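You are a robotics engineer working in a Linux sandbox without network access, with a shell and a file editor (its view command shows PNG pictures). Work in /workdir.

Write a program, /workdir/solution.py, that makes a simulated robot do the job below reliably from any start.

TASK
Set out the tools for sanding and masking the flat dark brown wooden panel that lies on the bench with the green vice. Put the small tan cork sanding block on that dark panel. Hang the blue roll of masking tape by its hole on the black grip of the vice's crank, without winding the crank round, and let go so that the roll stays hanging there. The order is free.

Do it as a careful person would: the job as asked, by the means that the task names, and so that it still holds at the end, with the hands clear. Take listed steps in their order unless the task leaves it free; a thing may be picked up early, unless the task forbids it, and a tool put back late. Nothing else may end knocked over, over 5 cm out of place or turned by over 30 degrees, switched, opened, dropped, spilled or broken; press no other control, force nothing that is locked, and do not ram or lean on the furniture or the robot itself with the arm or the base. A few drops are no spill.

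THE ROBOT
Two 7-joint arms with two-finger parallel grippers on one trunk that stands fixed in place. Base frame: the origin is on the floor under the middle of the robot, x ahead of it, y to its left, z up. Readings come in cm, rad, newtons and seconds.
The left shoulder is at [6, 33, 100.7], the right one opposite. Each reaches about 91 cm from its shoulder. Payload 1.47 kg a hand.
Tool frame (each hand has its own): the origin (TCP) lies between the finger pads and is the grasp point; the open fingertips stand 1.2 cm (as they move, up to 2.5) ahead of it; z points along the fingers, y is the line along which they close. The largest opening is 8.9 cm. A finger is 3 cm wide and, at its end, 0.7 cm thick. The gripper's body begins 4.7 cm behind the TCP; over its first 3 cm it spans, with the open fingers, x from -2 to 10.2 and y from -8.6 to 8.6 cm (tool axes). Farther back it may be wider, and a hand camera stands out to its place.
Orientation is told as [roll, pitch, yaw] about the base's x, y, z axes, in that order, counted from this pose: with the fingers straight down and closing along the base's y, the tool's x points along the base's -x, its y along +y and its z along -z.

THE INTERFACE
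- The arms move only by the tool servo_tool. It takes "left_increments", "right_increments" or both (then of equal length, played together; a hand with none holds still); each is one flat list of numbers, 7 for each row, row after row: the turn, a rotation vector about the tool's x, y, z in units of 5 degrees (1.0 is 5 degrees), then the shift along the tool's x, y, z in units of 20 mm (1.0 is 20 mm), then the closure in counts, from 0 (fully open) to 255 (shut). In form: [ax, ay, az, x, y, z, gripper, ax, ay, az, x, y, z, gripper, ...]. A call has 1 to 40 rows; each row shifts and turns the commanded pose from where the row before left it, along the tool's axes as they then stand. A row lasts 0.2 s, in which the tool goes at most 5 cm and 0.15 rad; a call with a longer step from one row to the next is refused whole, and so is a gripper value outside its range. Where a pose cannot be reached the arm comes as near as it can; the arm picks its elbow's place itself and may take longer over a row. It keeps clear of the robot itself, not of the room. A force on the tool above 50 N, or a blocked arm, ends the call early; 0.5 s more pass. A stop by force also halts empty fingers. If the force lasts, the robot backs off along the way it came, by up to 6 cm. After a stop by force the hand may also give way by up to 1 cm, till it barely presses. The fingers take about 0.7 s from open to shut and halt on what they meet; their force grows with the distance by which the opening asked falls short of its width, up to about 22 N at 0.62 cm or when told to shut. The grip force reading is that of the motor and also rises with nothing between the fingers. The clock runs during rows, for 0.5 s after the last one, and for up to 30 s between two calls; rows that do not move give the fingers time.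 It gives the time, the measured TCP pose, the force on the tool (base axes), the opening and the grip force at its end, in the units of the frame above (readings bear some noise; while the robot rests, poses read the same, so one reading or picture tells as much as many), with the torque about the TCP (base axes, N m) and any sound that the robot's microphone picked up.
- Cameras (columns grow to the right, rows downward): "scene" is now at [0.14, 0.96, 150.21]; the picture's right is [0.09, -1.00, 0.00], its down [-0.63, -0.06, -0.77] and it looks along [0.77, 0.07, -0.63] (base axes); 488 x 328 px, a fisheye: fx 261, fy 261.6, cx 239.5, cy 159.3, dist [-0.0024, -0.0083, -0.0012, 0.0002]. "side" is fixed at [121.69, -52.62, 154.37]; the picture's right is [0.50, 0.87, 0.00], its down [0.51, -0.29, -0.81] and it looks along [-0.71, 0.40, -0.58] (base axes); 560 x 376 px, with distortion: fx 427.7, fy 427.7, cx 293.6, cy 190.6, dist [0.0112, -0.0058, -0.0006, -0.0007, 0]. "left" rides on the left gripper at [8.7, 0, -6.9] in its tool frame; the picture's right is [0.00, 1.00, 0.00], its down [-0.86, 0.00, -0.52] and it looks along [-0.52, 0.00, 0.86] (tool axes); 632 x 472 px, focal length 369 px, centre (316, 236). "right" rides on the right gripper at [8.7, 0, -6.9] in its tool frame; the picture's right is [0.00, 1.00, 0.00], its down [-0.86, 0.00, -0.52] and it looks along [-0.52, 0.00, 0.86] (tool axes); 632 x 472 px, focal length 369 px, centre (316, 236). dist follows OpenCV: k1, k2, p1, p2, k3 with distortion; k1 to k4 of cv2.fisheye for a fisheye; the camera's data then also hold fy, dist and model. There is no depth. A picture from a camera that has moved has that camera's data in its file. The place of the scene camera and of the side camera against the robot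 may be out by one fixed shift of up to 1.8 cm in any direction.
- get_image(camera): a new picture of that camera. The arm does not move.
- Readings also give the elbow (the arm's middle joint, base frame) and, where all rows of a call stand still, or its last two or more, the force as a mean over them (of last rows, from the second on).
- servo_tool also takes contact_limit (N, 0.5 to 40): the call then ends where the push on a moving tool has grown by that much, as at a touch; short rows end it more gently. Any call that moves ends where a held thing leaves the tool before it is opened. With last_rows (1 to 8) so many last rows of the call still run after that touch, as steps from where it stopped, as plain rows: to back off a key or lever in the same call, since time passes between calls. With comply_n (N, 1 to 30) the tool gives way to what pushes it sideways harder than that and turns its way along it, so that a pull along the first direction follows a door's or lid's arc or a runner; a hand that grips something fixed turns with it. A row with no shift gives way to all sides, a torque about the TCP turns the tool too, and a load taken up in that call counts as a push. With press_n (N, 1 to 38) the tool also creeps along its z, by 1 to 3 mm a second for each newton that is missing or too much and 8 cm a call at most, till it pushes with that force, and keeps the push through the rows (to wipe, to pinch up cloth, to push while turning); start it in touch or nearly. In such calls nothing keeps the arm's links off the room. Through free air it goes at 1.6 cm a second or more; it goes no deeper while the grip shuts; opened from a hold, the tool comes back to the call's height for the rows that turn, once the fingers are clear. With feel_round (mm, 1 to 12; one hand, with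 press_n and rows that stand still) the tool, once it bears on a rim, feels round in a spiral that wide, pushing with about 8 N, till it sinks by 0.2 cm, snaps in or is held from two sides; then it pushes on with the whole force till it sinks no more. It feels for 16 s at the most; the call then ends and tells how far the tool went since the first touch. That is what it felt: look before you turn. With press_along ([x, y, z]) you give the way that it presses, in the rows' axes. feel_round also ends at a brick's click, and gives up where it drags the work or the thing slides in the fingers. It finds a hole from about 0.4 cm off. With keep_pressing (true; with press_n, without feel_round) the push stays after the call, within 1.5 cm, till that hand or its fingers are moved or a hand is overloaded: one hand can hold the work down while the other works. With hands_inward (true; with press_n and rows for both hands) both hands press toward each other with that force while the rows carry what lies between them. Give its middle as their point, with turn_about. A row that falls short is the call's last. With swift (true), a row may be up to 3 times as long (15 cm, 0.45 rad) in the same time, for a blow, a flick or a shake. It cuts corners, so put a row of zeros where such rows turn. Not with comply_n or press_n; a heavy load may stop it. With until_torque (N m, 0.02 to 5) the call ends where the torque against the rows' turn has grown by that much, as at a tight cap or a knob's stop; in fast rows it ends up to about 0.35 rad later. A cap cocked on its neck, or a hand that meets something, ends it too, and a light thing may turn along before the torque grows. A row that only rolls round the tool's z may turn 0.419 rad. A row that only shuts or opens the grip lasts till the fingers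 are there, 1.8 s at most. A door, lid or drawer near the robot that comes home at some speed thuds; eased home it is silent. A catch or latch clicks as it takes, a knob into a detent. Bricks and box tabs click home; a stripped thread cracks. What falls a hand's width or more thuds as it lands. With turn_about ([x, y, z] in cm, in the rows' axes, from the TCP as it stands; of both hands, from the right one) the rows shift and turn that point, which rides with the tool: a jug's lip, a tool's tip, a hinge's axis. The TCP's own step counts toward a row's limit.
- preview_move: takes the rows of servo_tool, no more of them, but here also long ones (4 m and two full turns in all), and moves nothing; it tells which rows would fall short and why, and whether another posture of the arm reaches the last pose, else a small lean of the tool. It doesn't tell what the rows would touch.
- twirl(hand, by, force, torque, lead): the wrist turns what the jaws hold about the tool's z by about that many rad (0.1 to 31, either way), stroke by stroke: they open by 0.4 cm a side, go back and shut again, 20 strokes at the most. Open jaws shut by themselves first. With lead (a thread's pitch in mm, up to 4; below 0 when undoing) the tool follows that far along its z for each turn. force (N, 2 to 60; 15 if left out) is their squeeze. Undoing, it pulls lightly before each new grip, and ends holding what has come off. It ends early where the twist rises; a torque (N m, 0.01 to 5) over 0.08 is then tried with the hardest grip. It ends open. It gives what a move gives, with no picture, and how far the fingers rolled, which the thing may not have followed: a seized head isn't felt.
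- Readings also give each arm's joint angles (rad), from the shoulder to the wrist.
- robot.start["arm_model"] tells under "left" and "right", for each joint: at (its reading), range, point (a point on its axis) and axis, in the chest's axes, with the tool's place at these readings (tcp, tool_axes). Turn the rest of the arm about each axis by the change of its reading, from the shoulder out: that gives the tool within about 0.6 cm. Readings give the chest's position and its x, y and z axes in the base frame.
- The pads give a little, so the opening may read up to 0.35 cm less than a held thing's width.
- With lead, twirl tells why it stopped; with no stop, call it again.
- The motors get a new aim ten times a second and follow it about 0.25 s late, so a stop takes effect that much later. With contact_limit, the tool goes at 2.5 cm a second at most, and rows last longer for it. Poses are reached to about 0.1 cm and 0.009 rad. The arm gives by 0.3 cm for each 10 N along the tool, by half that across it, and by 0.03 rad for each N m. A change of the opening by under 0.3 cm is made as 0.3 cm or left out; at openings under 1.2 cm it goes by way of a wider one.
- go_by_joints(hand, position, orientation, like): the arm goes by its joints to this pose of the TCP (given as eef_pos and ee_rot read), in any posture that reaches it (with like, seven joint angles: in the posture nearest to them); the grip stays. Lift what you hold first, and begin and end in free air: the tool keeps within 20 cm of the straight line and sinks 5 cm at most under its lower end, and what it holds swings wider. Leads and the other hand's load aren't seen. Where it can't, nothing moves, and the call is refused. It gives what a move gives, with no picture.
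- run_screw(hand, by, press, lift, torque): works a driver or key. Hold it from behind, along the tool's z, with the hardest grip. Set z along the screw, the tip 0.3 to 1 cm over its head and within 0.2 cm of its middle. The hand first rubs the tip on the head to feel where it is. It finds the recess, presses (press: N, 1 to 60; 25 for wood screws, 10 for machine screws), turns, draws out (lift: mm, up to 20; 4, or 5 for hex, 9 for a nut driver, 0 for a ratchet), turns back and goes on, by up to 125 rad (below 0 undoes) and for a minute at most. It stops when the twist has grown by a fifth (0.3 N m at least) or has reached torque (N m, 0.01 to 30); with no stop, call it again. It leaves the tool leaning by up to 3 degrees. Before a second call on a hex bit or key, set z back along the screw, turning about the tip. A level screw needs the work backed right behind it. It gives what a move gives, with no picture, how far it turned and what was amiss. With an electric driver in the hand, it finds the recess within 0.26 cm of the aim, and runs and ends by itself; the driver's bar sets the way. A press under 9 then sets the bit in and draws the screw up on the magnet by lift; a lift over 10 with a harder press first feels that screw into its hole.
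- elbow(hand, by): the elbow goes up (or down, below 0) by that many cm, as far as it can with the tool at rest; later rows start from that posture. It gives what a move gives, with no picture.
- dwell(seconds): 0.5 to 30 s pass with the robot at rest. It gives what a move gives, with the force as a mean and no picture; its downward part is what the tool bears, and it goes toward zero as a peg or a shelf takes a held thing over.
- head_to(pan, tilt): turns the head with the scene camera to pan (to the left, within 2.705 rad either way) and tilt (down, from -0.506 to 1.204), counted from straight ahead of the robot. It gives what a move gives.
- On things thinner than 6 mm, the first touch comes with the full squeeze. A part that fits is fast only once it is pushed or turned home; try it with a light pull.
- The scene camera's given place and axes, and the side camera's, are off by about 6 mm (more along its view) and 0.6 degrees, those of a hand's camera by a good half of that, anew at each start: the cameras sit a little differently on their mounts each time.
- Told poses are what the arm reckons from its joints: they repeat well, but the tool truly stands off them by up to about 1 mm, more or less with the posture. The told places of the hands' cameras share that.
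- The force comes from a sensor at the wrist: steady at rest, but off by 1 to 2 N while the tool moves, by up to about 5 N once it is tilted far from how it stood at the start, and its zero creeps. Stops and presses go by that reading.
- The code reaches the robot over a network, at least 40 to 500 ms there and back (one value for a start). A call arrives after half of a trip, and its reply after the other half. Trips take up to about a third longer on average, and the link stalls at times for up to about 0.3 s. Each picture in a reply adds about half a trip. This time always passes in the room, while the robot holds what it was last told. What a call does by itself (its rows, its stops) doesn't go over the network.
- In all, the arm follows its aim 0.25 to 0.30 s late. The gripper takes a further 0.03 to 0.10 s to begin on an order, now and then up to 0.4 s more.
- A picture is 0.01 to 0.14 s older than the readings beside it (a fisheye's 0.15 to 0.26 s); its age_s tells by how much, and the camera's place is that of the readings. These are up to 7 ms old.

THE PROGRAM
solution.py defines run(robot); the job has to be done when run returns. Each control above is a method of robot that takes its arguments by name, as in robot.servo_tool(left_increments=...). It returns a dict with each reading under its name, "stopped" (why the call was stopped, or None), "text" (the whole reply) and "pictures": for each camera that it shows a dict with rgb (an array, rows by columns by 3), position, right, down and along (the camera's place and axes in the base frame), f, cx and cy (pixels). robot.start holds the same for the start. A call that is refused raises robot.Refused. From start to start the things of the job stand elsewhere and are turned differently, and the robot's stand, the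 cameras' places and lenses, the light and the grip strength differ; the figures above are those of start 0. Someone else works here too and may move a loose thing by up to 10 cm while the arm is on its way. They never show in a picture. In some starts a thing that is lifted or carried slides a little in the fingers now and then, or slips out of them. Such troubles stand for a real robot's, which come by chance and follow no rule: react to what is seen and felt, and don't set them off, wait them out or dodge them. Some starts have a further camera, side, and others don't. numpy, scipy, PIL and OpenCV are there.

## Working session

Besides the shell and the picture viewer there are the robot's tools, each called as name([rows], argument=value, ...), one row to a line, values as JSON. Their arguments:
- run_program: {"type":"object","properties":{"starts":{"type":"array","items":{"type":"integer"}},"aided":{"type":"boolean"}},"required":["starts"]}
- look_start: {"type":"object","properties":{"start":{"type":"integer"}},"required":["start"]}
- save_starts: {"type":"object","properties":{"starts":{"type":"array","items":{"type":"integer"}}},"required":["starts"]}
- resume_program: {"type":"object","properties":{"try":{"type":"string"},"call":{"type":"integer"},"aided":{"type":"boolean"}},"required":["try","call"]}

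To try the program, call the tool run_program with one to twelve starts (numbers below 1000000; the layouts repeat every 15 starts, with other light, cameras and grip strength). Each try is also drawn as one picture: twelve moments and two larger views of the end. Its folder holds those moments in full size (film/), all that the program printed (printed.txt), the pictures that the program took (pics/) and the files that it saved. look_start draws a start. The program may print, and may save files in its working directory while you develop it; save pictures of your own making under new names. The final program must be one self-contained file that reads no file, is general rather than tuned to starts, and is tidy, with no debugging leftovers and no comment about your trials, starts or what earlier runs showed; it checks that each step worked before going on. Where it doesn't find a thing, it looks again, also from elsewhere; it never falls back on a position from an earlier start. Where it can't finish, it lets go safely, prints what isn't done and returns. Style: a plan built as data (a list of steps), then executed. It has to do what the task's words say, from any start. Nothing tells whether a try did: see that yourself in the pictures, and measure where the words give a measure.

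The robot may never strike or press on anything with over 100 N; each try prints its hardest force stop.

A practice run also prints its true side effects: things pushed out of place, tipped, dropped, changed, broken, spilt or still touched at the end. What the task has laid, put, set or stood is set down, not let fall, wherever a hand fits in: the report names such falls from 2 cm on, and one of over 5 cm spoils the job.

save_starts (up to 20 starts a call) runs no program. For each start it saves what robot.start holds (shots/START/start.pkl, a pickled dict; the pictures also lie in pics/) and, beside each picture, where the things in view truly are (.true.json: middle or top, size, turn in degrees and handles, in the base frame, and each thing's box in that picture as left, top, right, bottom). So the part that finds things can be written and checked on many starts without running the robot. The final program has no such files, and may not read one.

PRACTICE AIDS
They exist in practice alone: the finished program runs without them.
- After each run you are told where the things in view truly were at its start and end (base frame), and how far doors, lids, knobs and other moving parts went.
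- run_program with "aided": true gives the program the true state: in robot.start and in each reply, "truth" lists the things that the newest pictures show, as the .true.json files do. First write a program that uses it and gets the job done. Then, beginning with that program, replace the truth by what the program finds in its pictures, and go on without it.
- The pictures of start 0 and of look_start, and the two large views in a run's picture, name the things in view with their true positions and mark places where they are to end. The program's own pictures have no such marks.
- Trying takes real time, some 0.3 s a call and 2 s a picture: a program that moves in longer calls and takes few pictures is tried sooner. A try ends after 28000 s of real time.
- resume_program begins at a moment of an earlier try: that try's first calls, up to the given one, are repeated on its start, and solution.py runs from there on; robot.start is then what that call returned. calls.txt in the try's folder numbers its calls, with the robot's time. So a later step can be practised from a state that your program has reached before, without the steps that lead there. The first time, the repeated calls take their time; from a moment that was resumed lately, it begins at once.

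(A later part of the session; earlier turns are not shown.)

View /workdir/v/a.png

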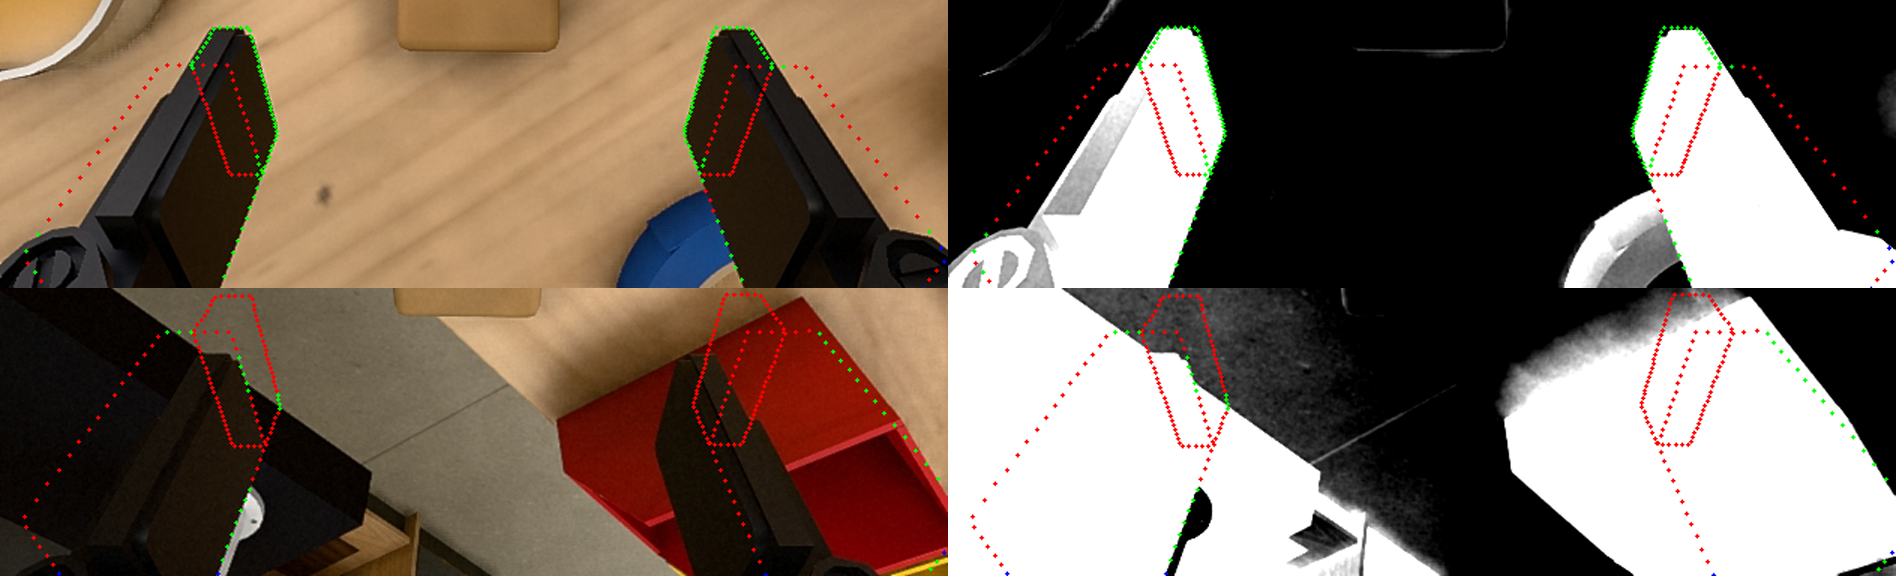

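```bash
cd /workdir && ls -la && cat p0_head.py
```

```text
total 112
drwxr-xr-x  7 agent agent  4096 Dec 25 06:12 .
drwxr-xr-x 22 root  root   4096 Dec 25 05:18 ..
-rw-r--r--  1 agent agent  6980 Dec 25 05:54 aided.py
-rw-r--r--  1 agent agent   735 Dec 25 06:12 cal.py
-rw-r--r--  1 agent agent  1933 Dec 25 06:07 col.py
-rw-r--r--  1 agent agent  1854 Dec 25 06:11 dbg.py
-rw-r--r--  1 agent agent  1728 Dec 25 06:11 ev.py
-rw-r--r--  1 agent agent  1389 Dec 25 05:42 g.py
-rw-r--r--  1 agent agent  2418 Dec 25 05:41 kin.py
-rw-r--r--  1 agent agent   742 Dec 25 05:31 mont.py
-rw-r--r--  1 agent agent   155 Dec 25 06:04 o.sh
-rw-r--r--  1 agent agent  3846 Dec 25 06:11 p0_head.py
-rw-r--r--  1 agent agent 13184 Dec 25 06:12 p1_vision.py
drwxr-xr-x  2 agent agent  4096 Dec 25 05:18 pics
-rw-r--r--  1 agent agent  1492 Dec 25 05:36 reach.py
drwxr-xr-x 12 agent agent  4096 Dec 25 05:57 runs
drwxr-xr-x 17 agent agent  4096 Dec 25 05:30 shots
-rw-r--r--  1 agent agent   399 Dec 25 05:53 showlog.py
-rw-r--r--  1 agent agent  9398 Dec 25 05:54 solution.py
drwxr-xr-x  3 agent agent  4096 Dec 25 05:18 start0
-rw-r--r--  1 agent agent   760 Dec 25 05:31 summ.py
drwxr-xr-x  2 agent agent  4096 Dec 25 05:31 v
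"""Put the cork sanding block on the dark panel and hang the roll of masking tape on the grip of the vice's crank.

Lengths are in cm and angles in rad, in the robot's base frame.  The job is the list PLAN at the end of this file.
"""
from collections import namedtuple
from itertools import product

import cv2
import numpy as np
from scipy.spatial.transform import Rotation

# The workshop's things.
BENCH_Z = 88.0
BLOCK_SIZE = np.array([11.0, 6.2, 3.4])
PANEL_SIZE = np.array([26.0, 16.0, 1.8])
ROLL_RADIUS, ROLL_CORE, ROLL_HOLE, ROLL_WIDTH = 5.4, 4.0, 3.75, 2.5
GRIP_RADIUS, GRIP_LENGTH, GRIP_HEIGHT = 1.1, 7.0, 12.0

# The robot's hands.
OPEN = 8.88
CAMERA_PLACE = np.array([8.7, 0.0, -6.9])
CAMERA_ALONG = np.array([-0.515, 0.0, 0.857])
UP = np.array([0.0, 0.0, 1.0])


class Trouble(Exception):
    """A step did not work."""


# ---------------------------------------------------------------- geometry

class Pose(namedtuple("Pose", "p R")):
    """A place p and axes R (as columns)."""

    def points(self, local):
        return np.asarray(local) @ self.R.T + self.p

    def local(self, points):
        return (np.asarray(points) - self.p) @ self.R

    def times(self, other):
        return Pose(self.points(other.p), self.R @ other.R)

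    def inverse(self):
        return Pose(-self.p @ self.R, self.R.T)

    def shifted(self, by):
        return Pose(self.p + by, self.R)

    def towards(self, other, share):
        return Pose(self.p + share * (other.p - self.p), self.R @ turn(share * turn_of(self.R.T @ other.R)))

    def gap(self, other):
        """The distance and the angle to another pose."""
        return np.linalg.norm(other.p - self.p), np.linalg.norm(turn_of(self.R.T @ other.R))


def turn(vector):
    return cv2.Rodrigues(np.asarray(vector, float))[0]


def turn_of(R):
    return Rotation.from_matrix(R).as_rotvec()


def unit(v):
    return np.asarray(v, float) / np.linalg.norm(v)


def heading(yaw):
    return np.array([np.cos(yaw), np.sin(yaw), 0.0])


def yaw_of(v):
    return np.arctan2(v[1], v[0])


def at_height(p, z):
    return np.array([p[0], p[1], z])


def leaning(yaw, lean):
    """Tool axes with the camera on the side of yaw and the fingers raised that way from straight down by lean."""
    z = np.sin(lean) * heading(yaw) - np.cos(lean) * UP
    x = np.cos(lean) * heading(yaw) + np.sin(lean) * UP
    return np.column_stack([x, np.cross(z, x), z])


def ramp(value, zero, one):
    return np.clip((value - zero) / (one - zero), 0, 1)


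def corners(size):
    return np.array(list(product(*[(-s / 2, s / 2) for s in size])))


def circle(radius, z, count=40):
    a = np.linspace(0, 2 * np.pi, count, endpoint=False)
    return np.column_stack([radius * np.cos(a), radius * np.sin(a), np.full(count, z)])


def cylinder(radius, length):
    return np.vstack([circle(radius, -length / 2), circle(radius, length / 2)])


def fingertip(opening):
    """How far the fingertips stand ahead of the TCP."""
    return np.interp(opening, [2.0, 4.0, 6.1, 7.5, OPEN], [2.5, 2.4, 2.05, 1.7, 1.2])


def finger_parts(opening):
    """The fingers' tips, pads and knuckles as convex sets of points in the tool frame."""
    pad, tip = opening / 2, fingertip(opening)
    knuckle = np.interp(opening, [2.0, OPEN], [5.9, 8.5])
    profiles = [(1.5, [(pad, tip), (pad + 0.65, tip), (pad, tip - 1.0), (pad + 0.65, tip - 1.0)]),
                (1.5, [(pad, tip - 1.0), (pad + 1.2, tip - 1.0), (pad, tip - 4.3), (pad + 1.3, tip - 4.3)]),
                (1.4, [(pad, tip - 4.3), (pad + 1.5, tip - 4.6), (min(pad, 2.0), -4.7), (pad + 1.5, -4.7)]),
                (0.7, [(pad + 1.3, tip - 4.3), (knuckle, tip - 6.7), (knuckle, tip - 7.9), (5.0, -8.0)])]
    return [np.array([(x, side * y, z) for x in (-half, half) for y, z in profile])
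            for side in (-1, 1) for half, profile in profiles]
```

```bash
cd /workdir && cat p1_vision.py
```

```text
# ---------------------------------------------------------------- seeing

Shape = namedtuple("Shape", "colour hulls hole")
BLOCK = Shape("block", [np.vstack([corners(BLOCK_SIZE - [0.8, 0.7, 0]), corners(BLOCK_SIZE - [0.2, 0.1, 0.8])])], None)
PANEL = Shape("walnut", [corners(PANEL_SIZE)], None)
ROLL = Shape("blue", [cylinder(ROLL_RADIUS, ROLL_WIDTH)], circle(ROLL_CORE, ROLL_WIDTH / 2))
GRIP = Shape("black", [cylinder(GRIP_RADIUS, GRIP_LENGTH)[:, [2, 0, 1]]], None)
OPEN_FINGERS = Shape("dark", [finger_parts(OPEN)[i] for i in (0, 1, 4, 5)], None)

Fit = namedtuple("Fit", "pose support seen")


class Grid:
    """Square cells on a level plane; rows run along x and columns along y."""

    def __init__(self, middle, half, cell):
        self.cell, self.origin = cell, np.asarray(middle[:2], float) - half
        steps = np.arange(int(2 * half / cell) + 1) * cell
        self.xy = np.stack(np.meshgrid(steps, steps, indexing="ij"), -1) + self.origin

    def points(self, z):
        return np.dstack([self.xy, np.full(self.xy.shape[:2], z)])

    def cells(self, points):
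        index = np.rint((np.asarray(points)[..., :2] - self.origin) / self.cell).astype(int)
        index = np.clip(index, 0, len(self.xy) - 1)
        return index[..., 0], index[..., 1]


def convex_mask(size, outlines, grow=0):
    mask = np.zeros(size, np.uint8)
    for outline in outlines:
        cv2.fillConvexPoly(mask, cv2.convexHull(np.clip(outline, -5e3, 5e3).round().astype(np.int32)), 1)
    return cv2.dilate(mask, np.ones((2 * grow + 1,) * 2, np.uint8)) > 0


class View:
    """A picture with its camera, and maps (0 to 1) of where it shows each material."""

    def __init__(self, picture, bench_tone=None, hand=None, opening=OPEN):
        self.picture = picture
        self.eye = np.array(picture["position"], float)
        self.axes = np.column_stack([picture["right"], picture["down"], picture["along"]])
        self.size = picture["rgb"].shape[:2]
        fingers = [] if hand is None else [self.project(hand.points(part)) for part in finger_parts(opening)]
        self.maps = {"clear": (~convex_mask(self.size, fingers, 16)).astype(np.float32)}
        blur = 0.6 if hand is None else 1.0
        log = np.log(cv2.GaussianBlur(picture["rgb"].astype(np.float32), (0, 0), blur) + 4)
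        tone = np.dstack([log[..., 1], log[..., 0] - log[..., 1], log[..., 1] - log[..., 2]])
        self.bench_tone = self.measure_bench(tone) if bench_tone is None else bench_tone
        self.add_materials(tone)

    def measure_bench(self, tone):
        """The bench top's brightness and two colour ratios: the commonest light warm tone within reach."""
        spots = Grid([30, 0], 75, 1.0).points(BENCH_Z)
        tones = self.sample(tone, spots)[self.sample("clear", spots) > 0.99]
        warm = tones[(tones[:, 1] > 0.05) & (tones[:, 1] < 0.4) & (tones[:, 2] > 0.08) & (tones[:, 2] < 0.55)]
        if len(warm) < 200:
            raise Trouble("the bench is not in view")
        return np.median(warm[warm[:, 0] > np.percentile(warm[:, 0], 95) - 0.25], axis=0).astype(np.float32)

    def add_materials(self, tone):
        """Red and yellow are counted from the colour that the bench has in a shadow of the same depth."""
        light, red, yellow = np.moveaxis(tone - self.bench_tone, -1, 0)
        blue = ramp(-red - yellow, 0.55, 0.85) * ramp(-yellow, 0.35, 0.55)
        green = ramp(-red, 0.3, 0.5) * ramp(yellow, -0.25, -0.12)
        neutral = ramp(np.abs(red + 0.15), 0.3, 0.2) * ramp(np.abs(yellow + 0.2), 0.5, 0.35)
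        shade = np.clip(-light, 0, 1.3)
        red, yellow = red - 0.12 * shade, yellow - 0.38 * shade ** 2
        block = ramp(yellow + np.clip(red - 0.1, 0, 1), 0.05, 0.15) * ramp(light, -0.08, -0.2) * ramp(red, -0.12, -0.06)
        self.maps.update(
            blue=blue, green=green, block=block, dark=ramp(light, -0.6, -1.2),
            cork=block * ramp(yellow, 0.5, 0.35) * ramp(red, 0.25, 0.15) * ramp(light, -1.2, -0.95),
            walnut=ramp(light, -0.4, -0.65) * ramp(yellow - red, 0.0, -0.15) * ramp(red, -0.2, -0.1) * ramp(red, 0.5, 0.35),
            black=ramp(light, -0.65, -0.95) * np.maximum(neutral, ramp(light, -2.2, -2.6) * (1 - green)),
            bright=np.maximum.reduce([blue, ramp(red, 0.35, 0.55), ramp(yellow, 0.5, 0.7)]),
            bench=ramp(np.abs(yellow), 0.1 + 0.1 * shade, 0.06 + 0.1 * shade) * ramp(np.abs(red), 0.09, 0.05))

    def project(self, points):
        pic = self.picture
        x, y, z = np.moveaxis((np.asarray(points) - self.eye) @ self.axes, -1, 0)
        if pic.get("model") == "fisheye":
            across = np.hypot(x, y) + 1e-9
            angle = np.arctan2(across, z)
            scale = np.where(angle < 1.4, angle * np.polyval([*pic["dist"][::-1], 1], angle ** 2), 10) / across
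        else:
            scale = 1 / np.maximum(z, 1e-3)
        return np.stack([pic["cx"] + pic["f"] * x * scale, pic["cy"] + pic.get("fy", pic["f"]) * y * scale], -1)

    def read(self, name, pixels):
        image = self.maps[name] if isinstance(name, str) else name
        return cv2.remap(image, np.clip(pixels, -9, 9999).astype(np.float32), None, cv2.INTER_LINEAR)

    def sample(self, name, points):
        """A map's values where these points (rows by columns by 3) are seen; 0 outside the picture."""
        return self.read(name, self.project(points))

    def outline(self, shape, pose):
        """Points (in the shape's frame) on the border of its colour, and the outward direction in the picture."""
        loops = [(hull[cv2.convexHull(np.float32(self.project(pose.points(hull))), returnPoints=False)[:, 0]], 1)
                 for hull in shape.hulls]
        if shape.hole is not None:
            loops.append((shape.hole * [1, 1, np.sign(pose.local(self.eye)[2])], -1))
        points, normals = [], []
        for loop, outward in loops:
            loop = np.vstack([loop, loop[:1]])
            way = np.r_[0, np.cumsum(np.linalg.norm(np.diff(loop, axis=0), axis=1))]
            here, ahead = (np.column_stack([np.interp((np.arange(72) + lead) * way[-1] / 72, way, c) for c in loop.T])
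                           for lead in (0.5, 0.6))
            pixels = self.project(pose.points(here))
            normal = (self.project(pose.points(ahead)) - pixels)[:, ::-1] * [1, -1]
            normal /= np.linalg.norm(normal, axis=1, keepdims=True) + 1e-9
            points.append(here)
            normals.append(normal * outward * np.sign(np.sum(normal * (pixels - pixels.mean(0)))))
        return np.vstack(points), np.vstack(normals)

    def edges(self, shape, pose, span):
        """For each outline point: the border nearby (in pixels, outward), how clear it is and whether it is in sight."""
        points, normals = self.outline(shape, pose)
        scale = self.picture["f"] / np.linalg.norm(pose.p - self.eye)
        reach, width = int(span * scale) + 2, int(np.clip(0.3 * scale, 2, 6))
        steps = np.arange(-reach - width, reach + width) + 0.5
        pixels = self.project(pose.points(points))[:, None] + steps[:, None] * normals[:, None]
        sums = [np.cumsum(np.pad(self.read(name, pixels), ((0, 0), (1, 0))), 1) / width for name in (shape.colour, "clear")]
        clear = sums[1][:, 2 * width:] - sums[1][:, :-2 * width] > 1.98
        drop = (2 * sums[0][:, width:-width] - sums[0][:, :-2 * width] - sums[0][:, 2 * width:]) * clear
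        offsets = np.arange(-reach, reach + 1)
        best = np.argmax(drop * (1 - 0.3 * np.abs(offsets) / reach), 1)
        return points, normals / scale, offsets[best] / scale, drop[np.arange(len(best)), best], clear[:, reach]


def fit_outline(views, shape, guess, slack, spans=(1.5, 1.0, 0.6, 0.4, 0.3)):
    """Lays the shape's outline on the borders in the views.

    slack tells how far the guess may be out: three shifts along and three turns about the shape's own axes.
    """
    slack, change = np.asarray(slack, float), np.zeros(6)

    def posed(by):
        return guess.times(Pose(by[:3] * slack[:3], turn(by[3:] * slack[3:])))

    for span in spans:
        found = [view.edges(shape, posed(change), span) for view in views]
        offset, clearness, in_sight = (np.concatenate([f[i] for f in found]) for i in (2, 3, 4))

        def across(by):
            pose = posed(by)
            return np.concatenate([np.sum(v.project(pose.points(f[0])) * f[1], 1) for v, f in zip(views, found)])

        target = across(change) + offset
        for _ in range(3):
            now = across(change)
            slope = np.column_stack([across(change + 1e-3 * e) - now for e in np.eye(6)]) / 1e-3
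            weight = ramp(clearness, 0.2, 0.6) / (1 + ((target - now) / (0.4 * span)) ** 2) / 0.3 ** 2
            change = change + np.linalg.solve(slope.T @ (slope * weight[:, None]) + np.eye(6),
                                              slope.T @ (weight * (target - now)) - change)
    blur = 2 * np.linalg.norm(guess.p - views[0].eye) / views[0].picture["f"]
    agrees = in_sight & (clearness > 0.3) & (np.abs(target - across(change)) < max(0.3, blur))
    return Fit(posed(change), agrees.sum() / max(in_sight.sum(), 1), in_sight.mean())


def box_mask(x, y, x_range, half_width):
    return (x > x_range[0]) & (x < x_range[1]) & (np.abs(y) < half_width)


def best_matches(view, grid, z, pattern, half, yaws, count=3):
    """Searches the level plane z for a pattern: (map, region, weight) for places x, y in the pattern's frame."""
    spots = grid.points(z)
    clear = view.sample("clear", spots)
    local = Grid([0, 0], np.ceil(half / grid.cell) * grid.cell + 1e-6, grid.cell).xy
    layers, scores = {}, []
    for yaw in yaws:
        score = 0
        for name, region, weight in pattern(local @ heading(yaw)[:2], local @ heading(yaw + np.pi / 2)[:2]):
            if name not in layers:
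                layers[name] = view.sample(name, spots) * clear + 0.4 * (1 - clear)
            score = score + cv2.filter2D(layers[name], -1, np.float32(region * weight / region.sum()))
        scores.append(score)
    top, which = np.max(scores, 0), np.argmax(scores, 0)
    matches = []
    for _ in range(count):
        cell = np.unravel_index(np.argmax(top), top.shape)
        matches.append((top[cell], Pose(spots[cell], turn(yaws[which[cell]] * UP))))
        top[np.linalg.norm(grid.xy - grid.xy[cell], axis=-1) < 4] = -1
    return matches


def slab_pattern(name, size):
    def pattern(x, y):
        out = np.maximum(np.abs(x) - size[0] / 2, np.abs(y) - size[1] / 2)
        return [(name, out < -0.2, 1.0), (name, (out > 0.4) & (out < 2.0), -1.0)]
    return pattern


def roll_pattern(x, y):
    r = np.hypot(x, y)
    return [("blue", (r > ROLL_CORE + 0.2) & (r < ROLL_RADIUS - 0.2), 1.0),
            ("blue", r < ROLL_HOLE - 0.5, -0.6), ("blue", (r > ROLL_RADIUS + 1) & (r < ROLL_RADIUS + 2.5), -0.6)]


def crank_pattern(x, y):
    """The black grip with the green jaws behind it."""
    grip = box_mask(x, y, (-GRIP_LENGTH / 2, GRIP_LENGTH / 2), GRIP_RADIUS)
    return [("black", grip, 0.5), ("black", box_mask(x, y, (-5.5, 2.5), 3.0) & ~grip, -0.4),
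            ("green", box_mask(x, y, (7.5, 10.0), 5.0), 0.3), ("green", box_mask(x, y, (18.5, 21.0), 4.0), 0.2),
            ("green", box_mask(x, y, (-8.0, 0.0), 8.0) & (np.abs(y) > 3), -0.3)]


Sought = namedtuple("Sought", "shape pattern half height yaws")
SOUGHT = {
    "block": Sought(BLOCK, slab_pattern("cork", BLOCK_SIZE), 9, BLOCK_SIZE[2], np.arange(18) * np.pi / 18),
    "panel": Sought(PANEL, slab_pattern("walnut", PANEL_SIZE), 18, PANEL_SIZE[2], np.arange(30) * np.pi / 30),
    "roll": Sought(ROLL, roll_pattern, 8, ROLL_WIDTH, [0.0]),
}


def find_lying(view, name, near, within, floor=BENCH_Z):
    """The pose of a thing that lies flat at the height floor, or None."""
    shape, pattern, half, height, yaws = SOUGHT[name]
    grid = Grid(near, within + half, 0.4 if within < 30 else 0.6)
    best, merit = None, 0
    for score, top in best_matches(view, grid, floor + height, pattern, half, yaws):
        if score > 0.35:
            fit = fit_outline([view], shape, top.shifted(-height / 2 * UP), [2, 2, 0, 0, 0, 0.2])
            if fit.seen > 0.4 and fit.support > 0.55 and score + fit.support > max(merit, 1.1):
                best, merit = fit.pose, score + fit.support
    return best


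def find_vice(view):
    """The middle of the largest green thing that stands at bench height within reach, or None."""
    grid = Grid([20, 0], 85, 1.0)
    green = cv2.GaussianBlur(view.sample("green", grid.points(BENCH_Z + GRIP_HEIGHT / 2)), (0, 0), 5)
    cell = np.unravel_index(np.argmax(green), green.shape)
    return at_height(grid.xy[cell], BENCH_Z + GRIP_HEIGHT / 2) if green[cell] > 0.35 else None


def find_grip(view, vice):
    """The pose of the crank's grip, with x towards the vice, or None."""
    yaws = yaw_of(vice) + np.radians(np.arange(-90, 91, 5))
    fits = [fit_outline([view], GRIP, pose, [1, 1, 0, 0, 0, 0.1], (0.8, 0.6, 0.4, 0.3))
            for score, pose in best_matches(view, Grid(vice, 45, 0.4), BENCH_Z + GRIP_HEIGHT, crank_pattern, 22, yaws)
            if score > 0.45]
    return next((fit.pose for fit in fits if fit.seen > 0.6 and fit.support > 0.5), None)
```

```bash
cd /workdir && cat kin.py aided.py
```

```text
import numpy as np
from scipy.spatial.transform import Rotation as Rot
UP=np.array([0.,0.,1.])
DOWN_POSE=np.diag([-1.,1.,-1.])
def unit(v):
    v=np.asarray(v,float); return v/np.linalg.norm(v)
def turn(axis,a):
    x,y,z=axis; K=np.array([[0,-z,y],[z,0,-x],[-y,x,0.]])
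    return np.eye(3)+np.sin(a)*K+(1-np.cos(a))*K@K
def heading(a): return np.array([np.cos(a),np.sin(a),0.])
def leaning(yaw,lean):
    h=heading(yaw); z=np.sin(lean)*h-np.cos(lean)*UP; x=np.cos(lean)*h+np.sin(lean)*UP
    return np.column_stack([x,np.cross(z,x),z])
def rotvec(R): return Rot.from_matrix(R).as_rotvec()
class Arm:
    def __init__(s,start,hand):
        m=start['arm_model'][hand]; c=np.array(start['chest position']); A=np.array(start['chest axes']).T
        s.at=np.array(m['at']); s.lo,s.hi=np.array(m['range']).T
        s.point=np.array(m['point'])@A.T+c; s.axis=np.array([unit(a) for a in m['axis']])@A.T
        s.tcp=A@np.array(m['tcp'])+c; s.R=Rot.from_matrix(A@np.array(m['tool_axes']).T).as_matrix()
        s.shoulder=s.point[0]
    def fk(s,q):
        R=np.eye(3); t=np.zeros(3); P=np.zeros((7,3)); W=np.zeros((7,3))
        for i in range(7):
            P[i]=R@s.point[i]+t; W[i]=R@s.axis[i]
            R=R@turn(s.axis[i],q[i]-s.at[i]); t=P[i]-R@s.point[i]
        return R@s.tcp+t,R@s.R,P,W
    def ik(s,p,R,q,rest=None,margin=0.08,iters=60):
        q=np.array(q,float)
        for k in range(iters):
            pc,Rc,P,W=s.fk(q)
            e=np.r_[(p-pc)/30,rotvec(R@Rc.T)]
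            if np.abs(e).max()<1e-3 and (rest is None or k>8): return q
            J=np.vstack([np.cross(W,pc-P).T/30,W.T])
            Ji=J.T@np.linalg.inv(J@J.T+(1e-4+0.02*min(1,e@e))*np.eye(6))
            d=Ji@e
            if rest is not None and k<20: d+=(np.eye(7)-Ji@J)@(rest-q)*0.3
            q=np.clip(q+d*min(1,0.5/np.abs(d).max()),s.lo+margin,s.hi-margin)
        return None
def pose_of(r,hand):
    return np.array(r[hand+'_eef_pos']), Rot.from_euler('xyz',r[hand+'_ee_rot']).as_matrix()@DOWN_POSE
def project(pic,P):
    d=np.asarray(P,float)-pic['position']; x,y,z=d@pic['right'],d@pic['down'],d@pic['along']
    if pic.get('model')=='fisheye':
        r=np.hypot(x,y)+1e-9; t=np.arctan2(r,z); k=pic['dist']; t2=t*t
        s=t*(1+t2*(k[0]+t2*(k[1]+t2*(k[2]+t2*k[3]))))/r; s=np.where(t<1.4,s,1e3)
    else: s=1/np.maximum(z,1e-3)
    return np.stack([pic['cx']+pic['f']*x*s,pic['cy']+pic.get('fy',pic['f'])*y*s],-1)
import pickle
def counts(w): return float(np.interp(w,[0,1.89,3.68,5.4,7.2,8.88],[255,200,150,100,50,0]))
def rpy(R): return [float(a) for a in Rot.from_matrix(R@DOWN_POSE).as_euler('xyz')]
LOG=[]
import io,builtins
OUT=io.StringIO()
def print(*a): builtins.print(*a,file=OUT)
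class Hand(Arm):
    def __init__(s,robot,hand):
        super().__init__(robot.start,hand); s.robot=robot; s.hand=hand; s.r=robot.start; s.g=0.; s.truth={}
    def pose(s): return pose_of(s.r,s.hand)
    def q(s): return np.array(s.r[s.hand+'_joint angles'])
    def rows(s,poses,speed=1.):
        p,R=s.pose(); rows=[]
        for p1,R1 in poses:
            v=rotvec(R.T@R1); L=max(np.linalg.norm(p1-p)/3,np.linalg.norm(v)/0.1)/speed
            n=int(np.ceil(L*1.4))+1; t=np.linspace(0,1,n+1); u=0.3*t+0.7*t*t*(3-2*t)
            Rk=R
            for du in np.diff(u):
                rows.append([*np.degrees(v*du)/5,*(Rk.T@(p1-p)*du/2),s.g]); Rk=Rk@Rot.from_rotvec(v*du).as_matrix()
            p,R=p1,R1
        return rows
    def move(s,*poses,speed=1.,touch=None,tag=''):
        rows=s.rows(poses,speed); kw={} if touch is None else dict(contact_limit=touch)
        for i in range(0,len(rows),40):
            s.r=s.robot.servo_tool(**{s.hand+'_increments':[float(x) for r in rows[i:i+40] for x in r]},**kw)
            if s.r['stopped']: break
        p,R=s.pose(); h=s.hand
        print(f"{tag:10s} t={s.r['clock']} err",(p-poses[-1][0]).round(2),round(np.linalg.norm(rotvec(R.T@poses[-1][1])),3),'q',s.q().round(2),'F',s.r[h+'_ft_force'],'w',s.r[h+'_width'],s.r[h+'_grasp_force'],(s.r['stopped'] or '')[:60],[k for k in s.r if 'short' in k or 'sound' in k])
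    def grip(s,w):
        s.g=counts(w); s.r=s.robot.servo_tool(**{s.hand+'_increments':[0,0,0,0,0,0,s.g]}); print('  grip',w,s.r[s.hand+'_width'],s.r[s.hand+'_grasp_force'],s.r[s.hand+'_ft_force'])
    def jump(s,p,R,like=None):
        kw={} if like is None else dict(like=[float(x) for x in like])
        s.r=s.robot.go_by_joints(hand=s.hand,position=[float(x) for x in p],orientation=rpy(R),**kw); print('jump',s.q().round(2),s.r['stopped'])
    def look(s,tag,cam=None):
        cam=cam or s.hand; r=s.robot.get_image(camera=cam); T=r['truth']; T=T['things'] if isinstance(T,dict) else T
        for t in T: s.truth[t['name']]=t
        print('   look',tag,[(s.truth[n]['centre'],s.truth[n]['yaw'],s.truth[n]['tilt']) for n in ('cork sanding block','masking tape','walnut top panel')])
        LOG.append(dict(tag=tag,pic=r['pictures'][cam],truth=dict(s.truth),pose=s.pose(),width=s.r[s.hand+'_width']))
def run(robot):
    try: go(robot)
    finally:
        import cv2
        for l in LOG: l['pic']['rgb']=cv2.imencode('.png',l['pic']['rgb'])[1]
        pickle.dump(LOG,open('log.pkl','wb')); open('out.txt','w').write(OUT.getvalue())
def go(robot):
    H=Hand(robot,'right'); L=Hand(robot,'left')
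    for h in (H,L):
        p,R=h.pose(); h.move((np.r_[p[:2],124],R),tag='up')
    L.jump([6,60,128],leaning(1.57,0.3),[-1.57,-0.6,0,1.4,0,1.6,0])
    H.jump([6,-60,128],leaning(-1.57,0.3),[-1.57,-0.6,0,1.4,0,1.6,0])
    T=robot.start['truth']; T=T['things'] if isinstance(T,dict) else T; H.truth={t['name']:t for t in T}
    robot.head_to(pan=-0.25,tilt=0.7); H.look('scene','scene'); T=H.truth
    k=T['bench vice crank']; ax=np.array(k['axis']); vy=np.arctan2(ax[1],ax[0]); hd=np.array(k['handles'][0])
    def radial(c): return np.arctan2(*(c-H.shoulder)[1::-1])
    def view(c,dist,lean,yaw=None):
        yaw=radial(c) if yaw is None else yaw
        R=leaning(yaw,lean); al=R@[-.515,0,.857]; return (c-dist*al-R@[8.7,0,-6.9],R)
    mid=np.mean([T[n]['centre'] for n in('cork sanding block','walnut top panel','masking tape')],0)
    p,R=view(mid,50,0.9); H.jump(p,R,[radial(mid),0,0,1.5,0,1,0]); H.look('survey')
    c=np.array(T['walnut top panel']['centre']); H.move(view(c,36,0.9),tag='vpanel'); H.look('panel')
    c=np.array(T['cork sanding block']['centre']); H.move(view(c,32,0.85),tag='vblock'); H.look('block')
    for attempt in range(3):
        b=T['cork sanding block']; c=np.array(b['centre']); yaw=np.radians(b['yaw']+90); rad=radial(c)
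        if np.cos(yaw-rad)<0: yaw+=np.pi
        for lean,off in [(0,0),(10,0),(20,0),(30,0),(35,1),(40,2),(45,2.5),(50,3),(55,3)]:
            R=leaning(yaw,np.radians(lean)); low=2.0*np.cos(np.radians(lean))+1.5*np.sin(np.radians(lean))
            p=np.r_[(c-off*heading(yaw)-0.8*R[:,2])[:2],c[2]-1.7+0.5+low]; rest=np.array([rad,0.3,0,1.5,0,1.2,0])
            q=H.ik(p,R,rest,rest)
            if q is not None and q[3]>0.7: break
        print('block',lean,off,q)
        H.move((p-7*R[:,2]+4*UP,R),tag='pre'); H.look('preblock')
        if np.linalg.norm(np.array(T['cork sanding block']['centre'])-c)>0.5: print('MOVED'); continue
        H.move((p-1.5*R[:,2]+3.5*UP,R),touch=5,tag='near'); H.look('nearblock')
        if np.linalg.norm(np.array(T['cork sanding block']['centre'])-c)>0.5: print('MOVED2'); H.move((p-7*R[:,2]+4*UP,R)); continue
        H.move((p,R),touch=6,tag='down'); H.grip(0); H.move((p+5*UP-2*heading(rad),R),tag='lift'); H.look('heldblock')
        if H.r['right_width']>3: break
        print('LOST'); H.grip(8.88); H.move((p-7*R[:,2]+4*UP,R)); H.look('lost')
    pc=np.array(T['walnut top panel']['centre']); py=radial(pc); pc=pc-2*heading(py); Z=turn(UP,py-yaw); p2=pc+Z@(p-c)+2.6*UP; R2=Z@R
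    H.move((p2+3*UP,R2),tag='over'); H.look('overpanel'); H.move((p2-0.6*UP,R2),touch=4,tag='set'); H.grip(8.88)
    H.move((p2-7*R2[:,2]+5*UP,R2),tag='off'); H.look('placed')
    c=np.array(T['masking tape']['centre']); H.jump(*view(c,34,0.6),[radial(c),0,0,1.5,0,1,0]); H.look('tape')
    H.move(view(hd+3*ax,28,0.5,vy+0.5),tag='vgrip'); H.look('grip1')
    H.move(view(hd+3*ax+0*UP,24,0.9,vy),tag='vgrip'); H.look('grip2')
    H.grip(4.6)
    for attempt in range(3):
        c=np.array(T['masking tape']['centre']); R=leaning(vy-1.3,0); p=np.r_[(c+4.55*R[:,1])[:2],90.75]
        H.move((p+14*UP,R),tag='pre'); H.look('pretape')
        if np.linalg.norm(np.array(T['masking tape']['centre'])-c)>0.5: print('MOVED'); continue
        H.move((p+4*UP,R),tag='near'); H.look('neartape')
        if np.linalg.norm(np.array(T['masking tape']['centre'])-c)>0.5: print('MOVED2'); H.move((p+14*UP,R)); continue
        H.move((p,R),touch=6,tag='down'); H.grip(0); H.move((p+16*UP,R),tag='lift'); H.look('heldtape')
        if H.r['right_width']>1: break
        print('LOST'); H.grip(4.6); H.look('lost')
    inh=np.array([0,-4.55,1.5]); Rh=leaning(vy,np.pi/2); tip=hd-3.3*ax
    pre=tip-3.5*ax-0.7*UP-Rh@inh
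    Rm=leaning(vy,0.8)
    H.move((pre+12*UP+6*ax+12*Rh[:,1],Rm),tag='mid'); H.move((pre+5*UP,Rh),(pre,Rh),tag='prehang'); H.look('prehang')
    H.move((pre+7.3*ax,Rh),touch=4,tag='thread')
    H.move((pre+7.3*ax-2.6*UP,Rh),touch=2,speed=0.1,tag='lower'); H.look('lowered')
    H.grip(3.6); p,R=H.pose()
    H.move((p-9*ax,R),touch=4,tag='back'); H.look('back')
    H.move((p-9*ax+15*UP,leaning(vy,1.0)),tag='up'); H.look('hung')
```

```bash
cd /workdir && cat ev.py dbg.py cal.py showlog.py summ.py o.sh; ls runs shots
```

```text
import glob,sys,time,pickle
exec(open('p0_head.py').read()+open('p1_vision.py').read())
from showlog import load
from mont import mont
np.set_printoptions(precision=2,suppress=True,linewidth=200)
N={'block':'cork sanding block','panel':'walnut top panel','roll':'masking tape'}
def err(pose,t,name):
    if pose is None: return 'NONE'
    e=(pose.p-t['centre']).round(1)
    if name=='roll': return str(e[:2])
    y=np.degrees(yaw_of(pose.R[:,0]))-t['yaw']-(90 if name=='block' else 0)
    return f"{e[:2]} {(y+90)%180-90:.0f}"
if __name__=='__main__':
  for run in sorted(glob.glob('runs/00[56]*')):
    ref={}; out=[]
    for l in load(run):
        pic=l['pic']; T=l['truth']; tag=l['tag']; sc='model' in pic
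        want={'scene':['block','panel','roll','vice'],'survey':['block','panel','roll'],'panel':['panel'],'block':['block'],'preblock':['block'],'nearblock':['block'],'placed':['block','panel'],'tape':['roll'],'pretape':['roll'],'neartape':['roll'],'grip1':['grip'],'grip2':['grip']}.get(tag)
        if not want: continue
        v=View(pic,ref.get(sc),None if sc else Pose(*l['pose']),l['width']); ref[sc]=v.bench_tone; s=tag+':'
        h=np.array(T['bench vice crank']['handles'][0])
        for n in want:
            if n=='vice': p=find_vice(v); s+=f" vice {None if p is None else p-h}"
            elif n=='grip': p=find_grip(v,h+[14,0,-6]); s+=f" {None if p is None else ((p.p-h).round(1),round(np.degrees(yaw_of(p.R[:,0]))))}".replace('array','')
            else:
                t=T[N[n]]; p=find_lying(v,n,[40,0] if tag in('scene','survey') else t['centre'],75 if tag in('scene','survey') else 12,t['foot_top_z'][0]); s+=f" {n[0]} {err(p,t,n)}"
        out.append(s)
    print(run,' | '.join(out),'\n')
from ev import *
def tpose(t,n):
    return Pose(np.array(t['centre'],float),turn(np.radians(t['yaw']+(90 if n=='block' else 0))*UP))
def draw(v,shape,pose,span=0.3,name=None):
    im=v.picture['rgb'].copy(); m=v.maps[name or shape.colour]*(0.4+0.6*v.maps['clear']); m=np.dstack([m*255]*3).astype(np.uint8)
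    if pose is not None:
        P,Nn,off,cl,ins=v.edges(shape,pose,span); uv=v.project(pose.points(P))
        for u,c,i,o in zip(uv,cl,ins,off):
            for I in(im,m): cv2.circle(I,tuple(int(x) for x in np.clip(u,-99,999).round()),1,(0,0,255) if not i else (0,255,0) if c>0.3 and abs(o)<0.3 else (255,0,0),-1)
    return im,m
def views(run):
    ref={}
    for l in load(run):
        pic=l['pic']; sc='model' in pic
        try: v=View(pic,ref.get(sc),None if sc else Pose(*l['pose']),l['width'])
        except Trouble: continue
        ref[sc]=v.bench_tone; yield l,v
if __name__=='__main__':
  ims=[]
  for a in sys.argv[1:]:
    run,tag,n=a.split(':')
    for l,v in views(glob.glob('runs/'+run)[0]):
        if l['tag']==tag:
            if n=='grip':
                k=l['truth']['bench vice crank']; ims+=draw(v,GRIP,Pose(np.array(k['handles'][0])+0.2*np.array(k['axis']),turn(yaw_of(k['axis'])*UP)))
            elif n in N:
                t=l['truth'][N[n]]; shape,pattern,half,height,yaws=SOUGHT[n]
                M=best_matches(v,Grid(t['centre'],12+half,0.4),t['foot_top_z'][0]+height,pattern,half,yaws)
                f=fit_outline([v],shape,M[0][1].shifted(-height/2*UP),[2,2,0,0,0,0.2]); print(a,[round(float(m[0]),2) for m in M],err(M[0][1],t,n),err(f.pose,t,n),f[1:],v.bench_tone)
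                ims+=draw(v,shape,f.pose)
            else: ims+=draw(v,None,None,name=n)
            if tag=='scene': ims[-2:]=[i[50:250,20:320] for i in ims[-2:]]
            break
  cv2.imwrite('v/a.png',mont(ims,4,480,358)[...,::-1])
from dbg import *
import summ
from kin import pose_of
ims=[]
def fingers(pic,tone,hand):
    v=View(pic,tone); f=fit_outline([v],OPEN_FINGERS,hand,[.5,.5,.5,0,0,0],(1.0,0.6,0.3,0.15,0.1)); return v,f,hand.local(f.pose.p)
if __name__=='__main__':
  for run in sorted(glob.glob('runs/00[56]*')):
    D=[]
    for l,v in views(run):
        if 'model' in l['pic'] or l['width']<8.8: continue
        v,f,d=fingers(l['pic'],v.bench_tone,Pose(*l['pose'])); D.append([*d,f.support])
        if l['tag']=='preblock' and len(ims)<4: ims+=draw(v,OPEN_FINGERS,f.pose,0.1)
    if D: D=np.array(D); print(run,np.median(D,0),D.std(0),np.abs(D-np.median(D,0)).max(0),D[:,3])
  cv2.imwrite('v/a.png',mont([i[280:] for i in ims],2,948,288)[...,::-1])
import pickle,sys,cv2
from mont import mont
def load(run):
    L=pickle.load(open(run+'/log.pkl','rb'))
    for l in L: l['pic']['rgb']=cv2.imdecode(l['pic']['rgb'],1)
    return L
if __name__=='__main__':
    L=load(sys.argv[1]); L=[l for l in L if len(sys.argv)<3 or l['tag'] in sys.argv[2:]]
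    cv2.imwrite('v/a.png',mont([l['pic']['rgb'] for l in L],5,380,284,[l['tag'] for l in L])[...,::-1])
import pickle,json,glob,sys,os
def truth(s):
    T={}
    for f in glob.glob(f'shots/{s}/pics/*.true.json'):
        for t in json.load(open(f))['things']:
            T[(t['name'],tuple(t['centre']))]=t
    return list(T.values())
if __name__=='__main__':
  for s in map(int,sys.argv[1:]):
    d=pickle.load(open(f'shots/{s}/start.pkl','rb'))
    print('==',s,list(d['pictures']),d['left_eef_pos'],d['right_eef_pos'],d['chest position'],d['head pan, tilt'], d['pictures']['scene']['position'],[p['rgb'].shape[:2] for p in d['pictures'].values()])
    for t in sorted(truth(s),key=lambda t:t['name']):
        if t['name'] in('wooden dowel','brass spike'): continue
        print('   ',{k:v for k,v in t.items() if k not in('box','moves','tilt','shut_open')})
awk '/look/{k=$3$4$5$6$7$8$9$10$11$12$13$14$15$16$17; if(k==p) next; p=k} {print}' $1/out.txt | sed 's/stopped in //; s/ \[\]$//; s/  */ /g' | cut -c1-170
runs:
002_start0
003_start0
004_start1
005_start1
006_start0
006_start10
006_start12
006_start2
006_start4
006_start5

shots:
0
1
10
11
12
13
14
2
3
4
5
6
7
8
9
```

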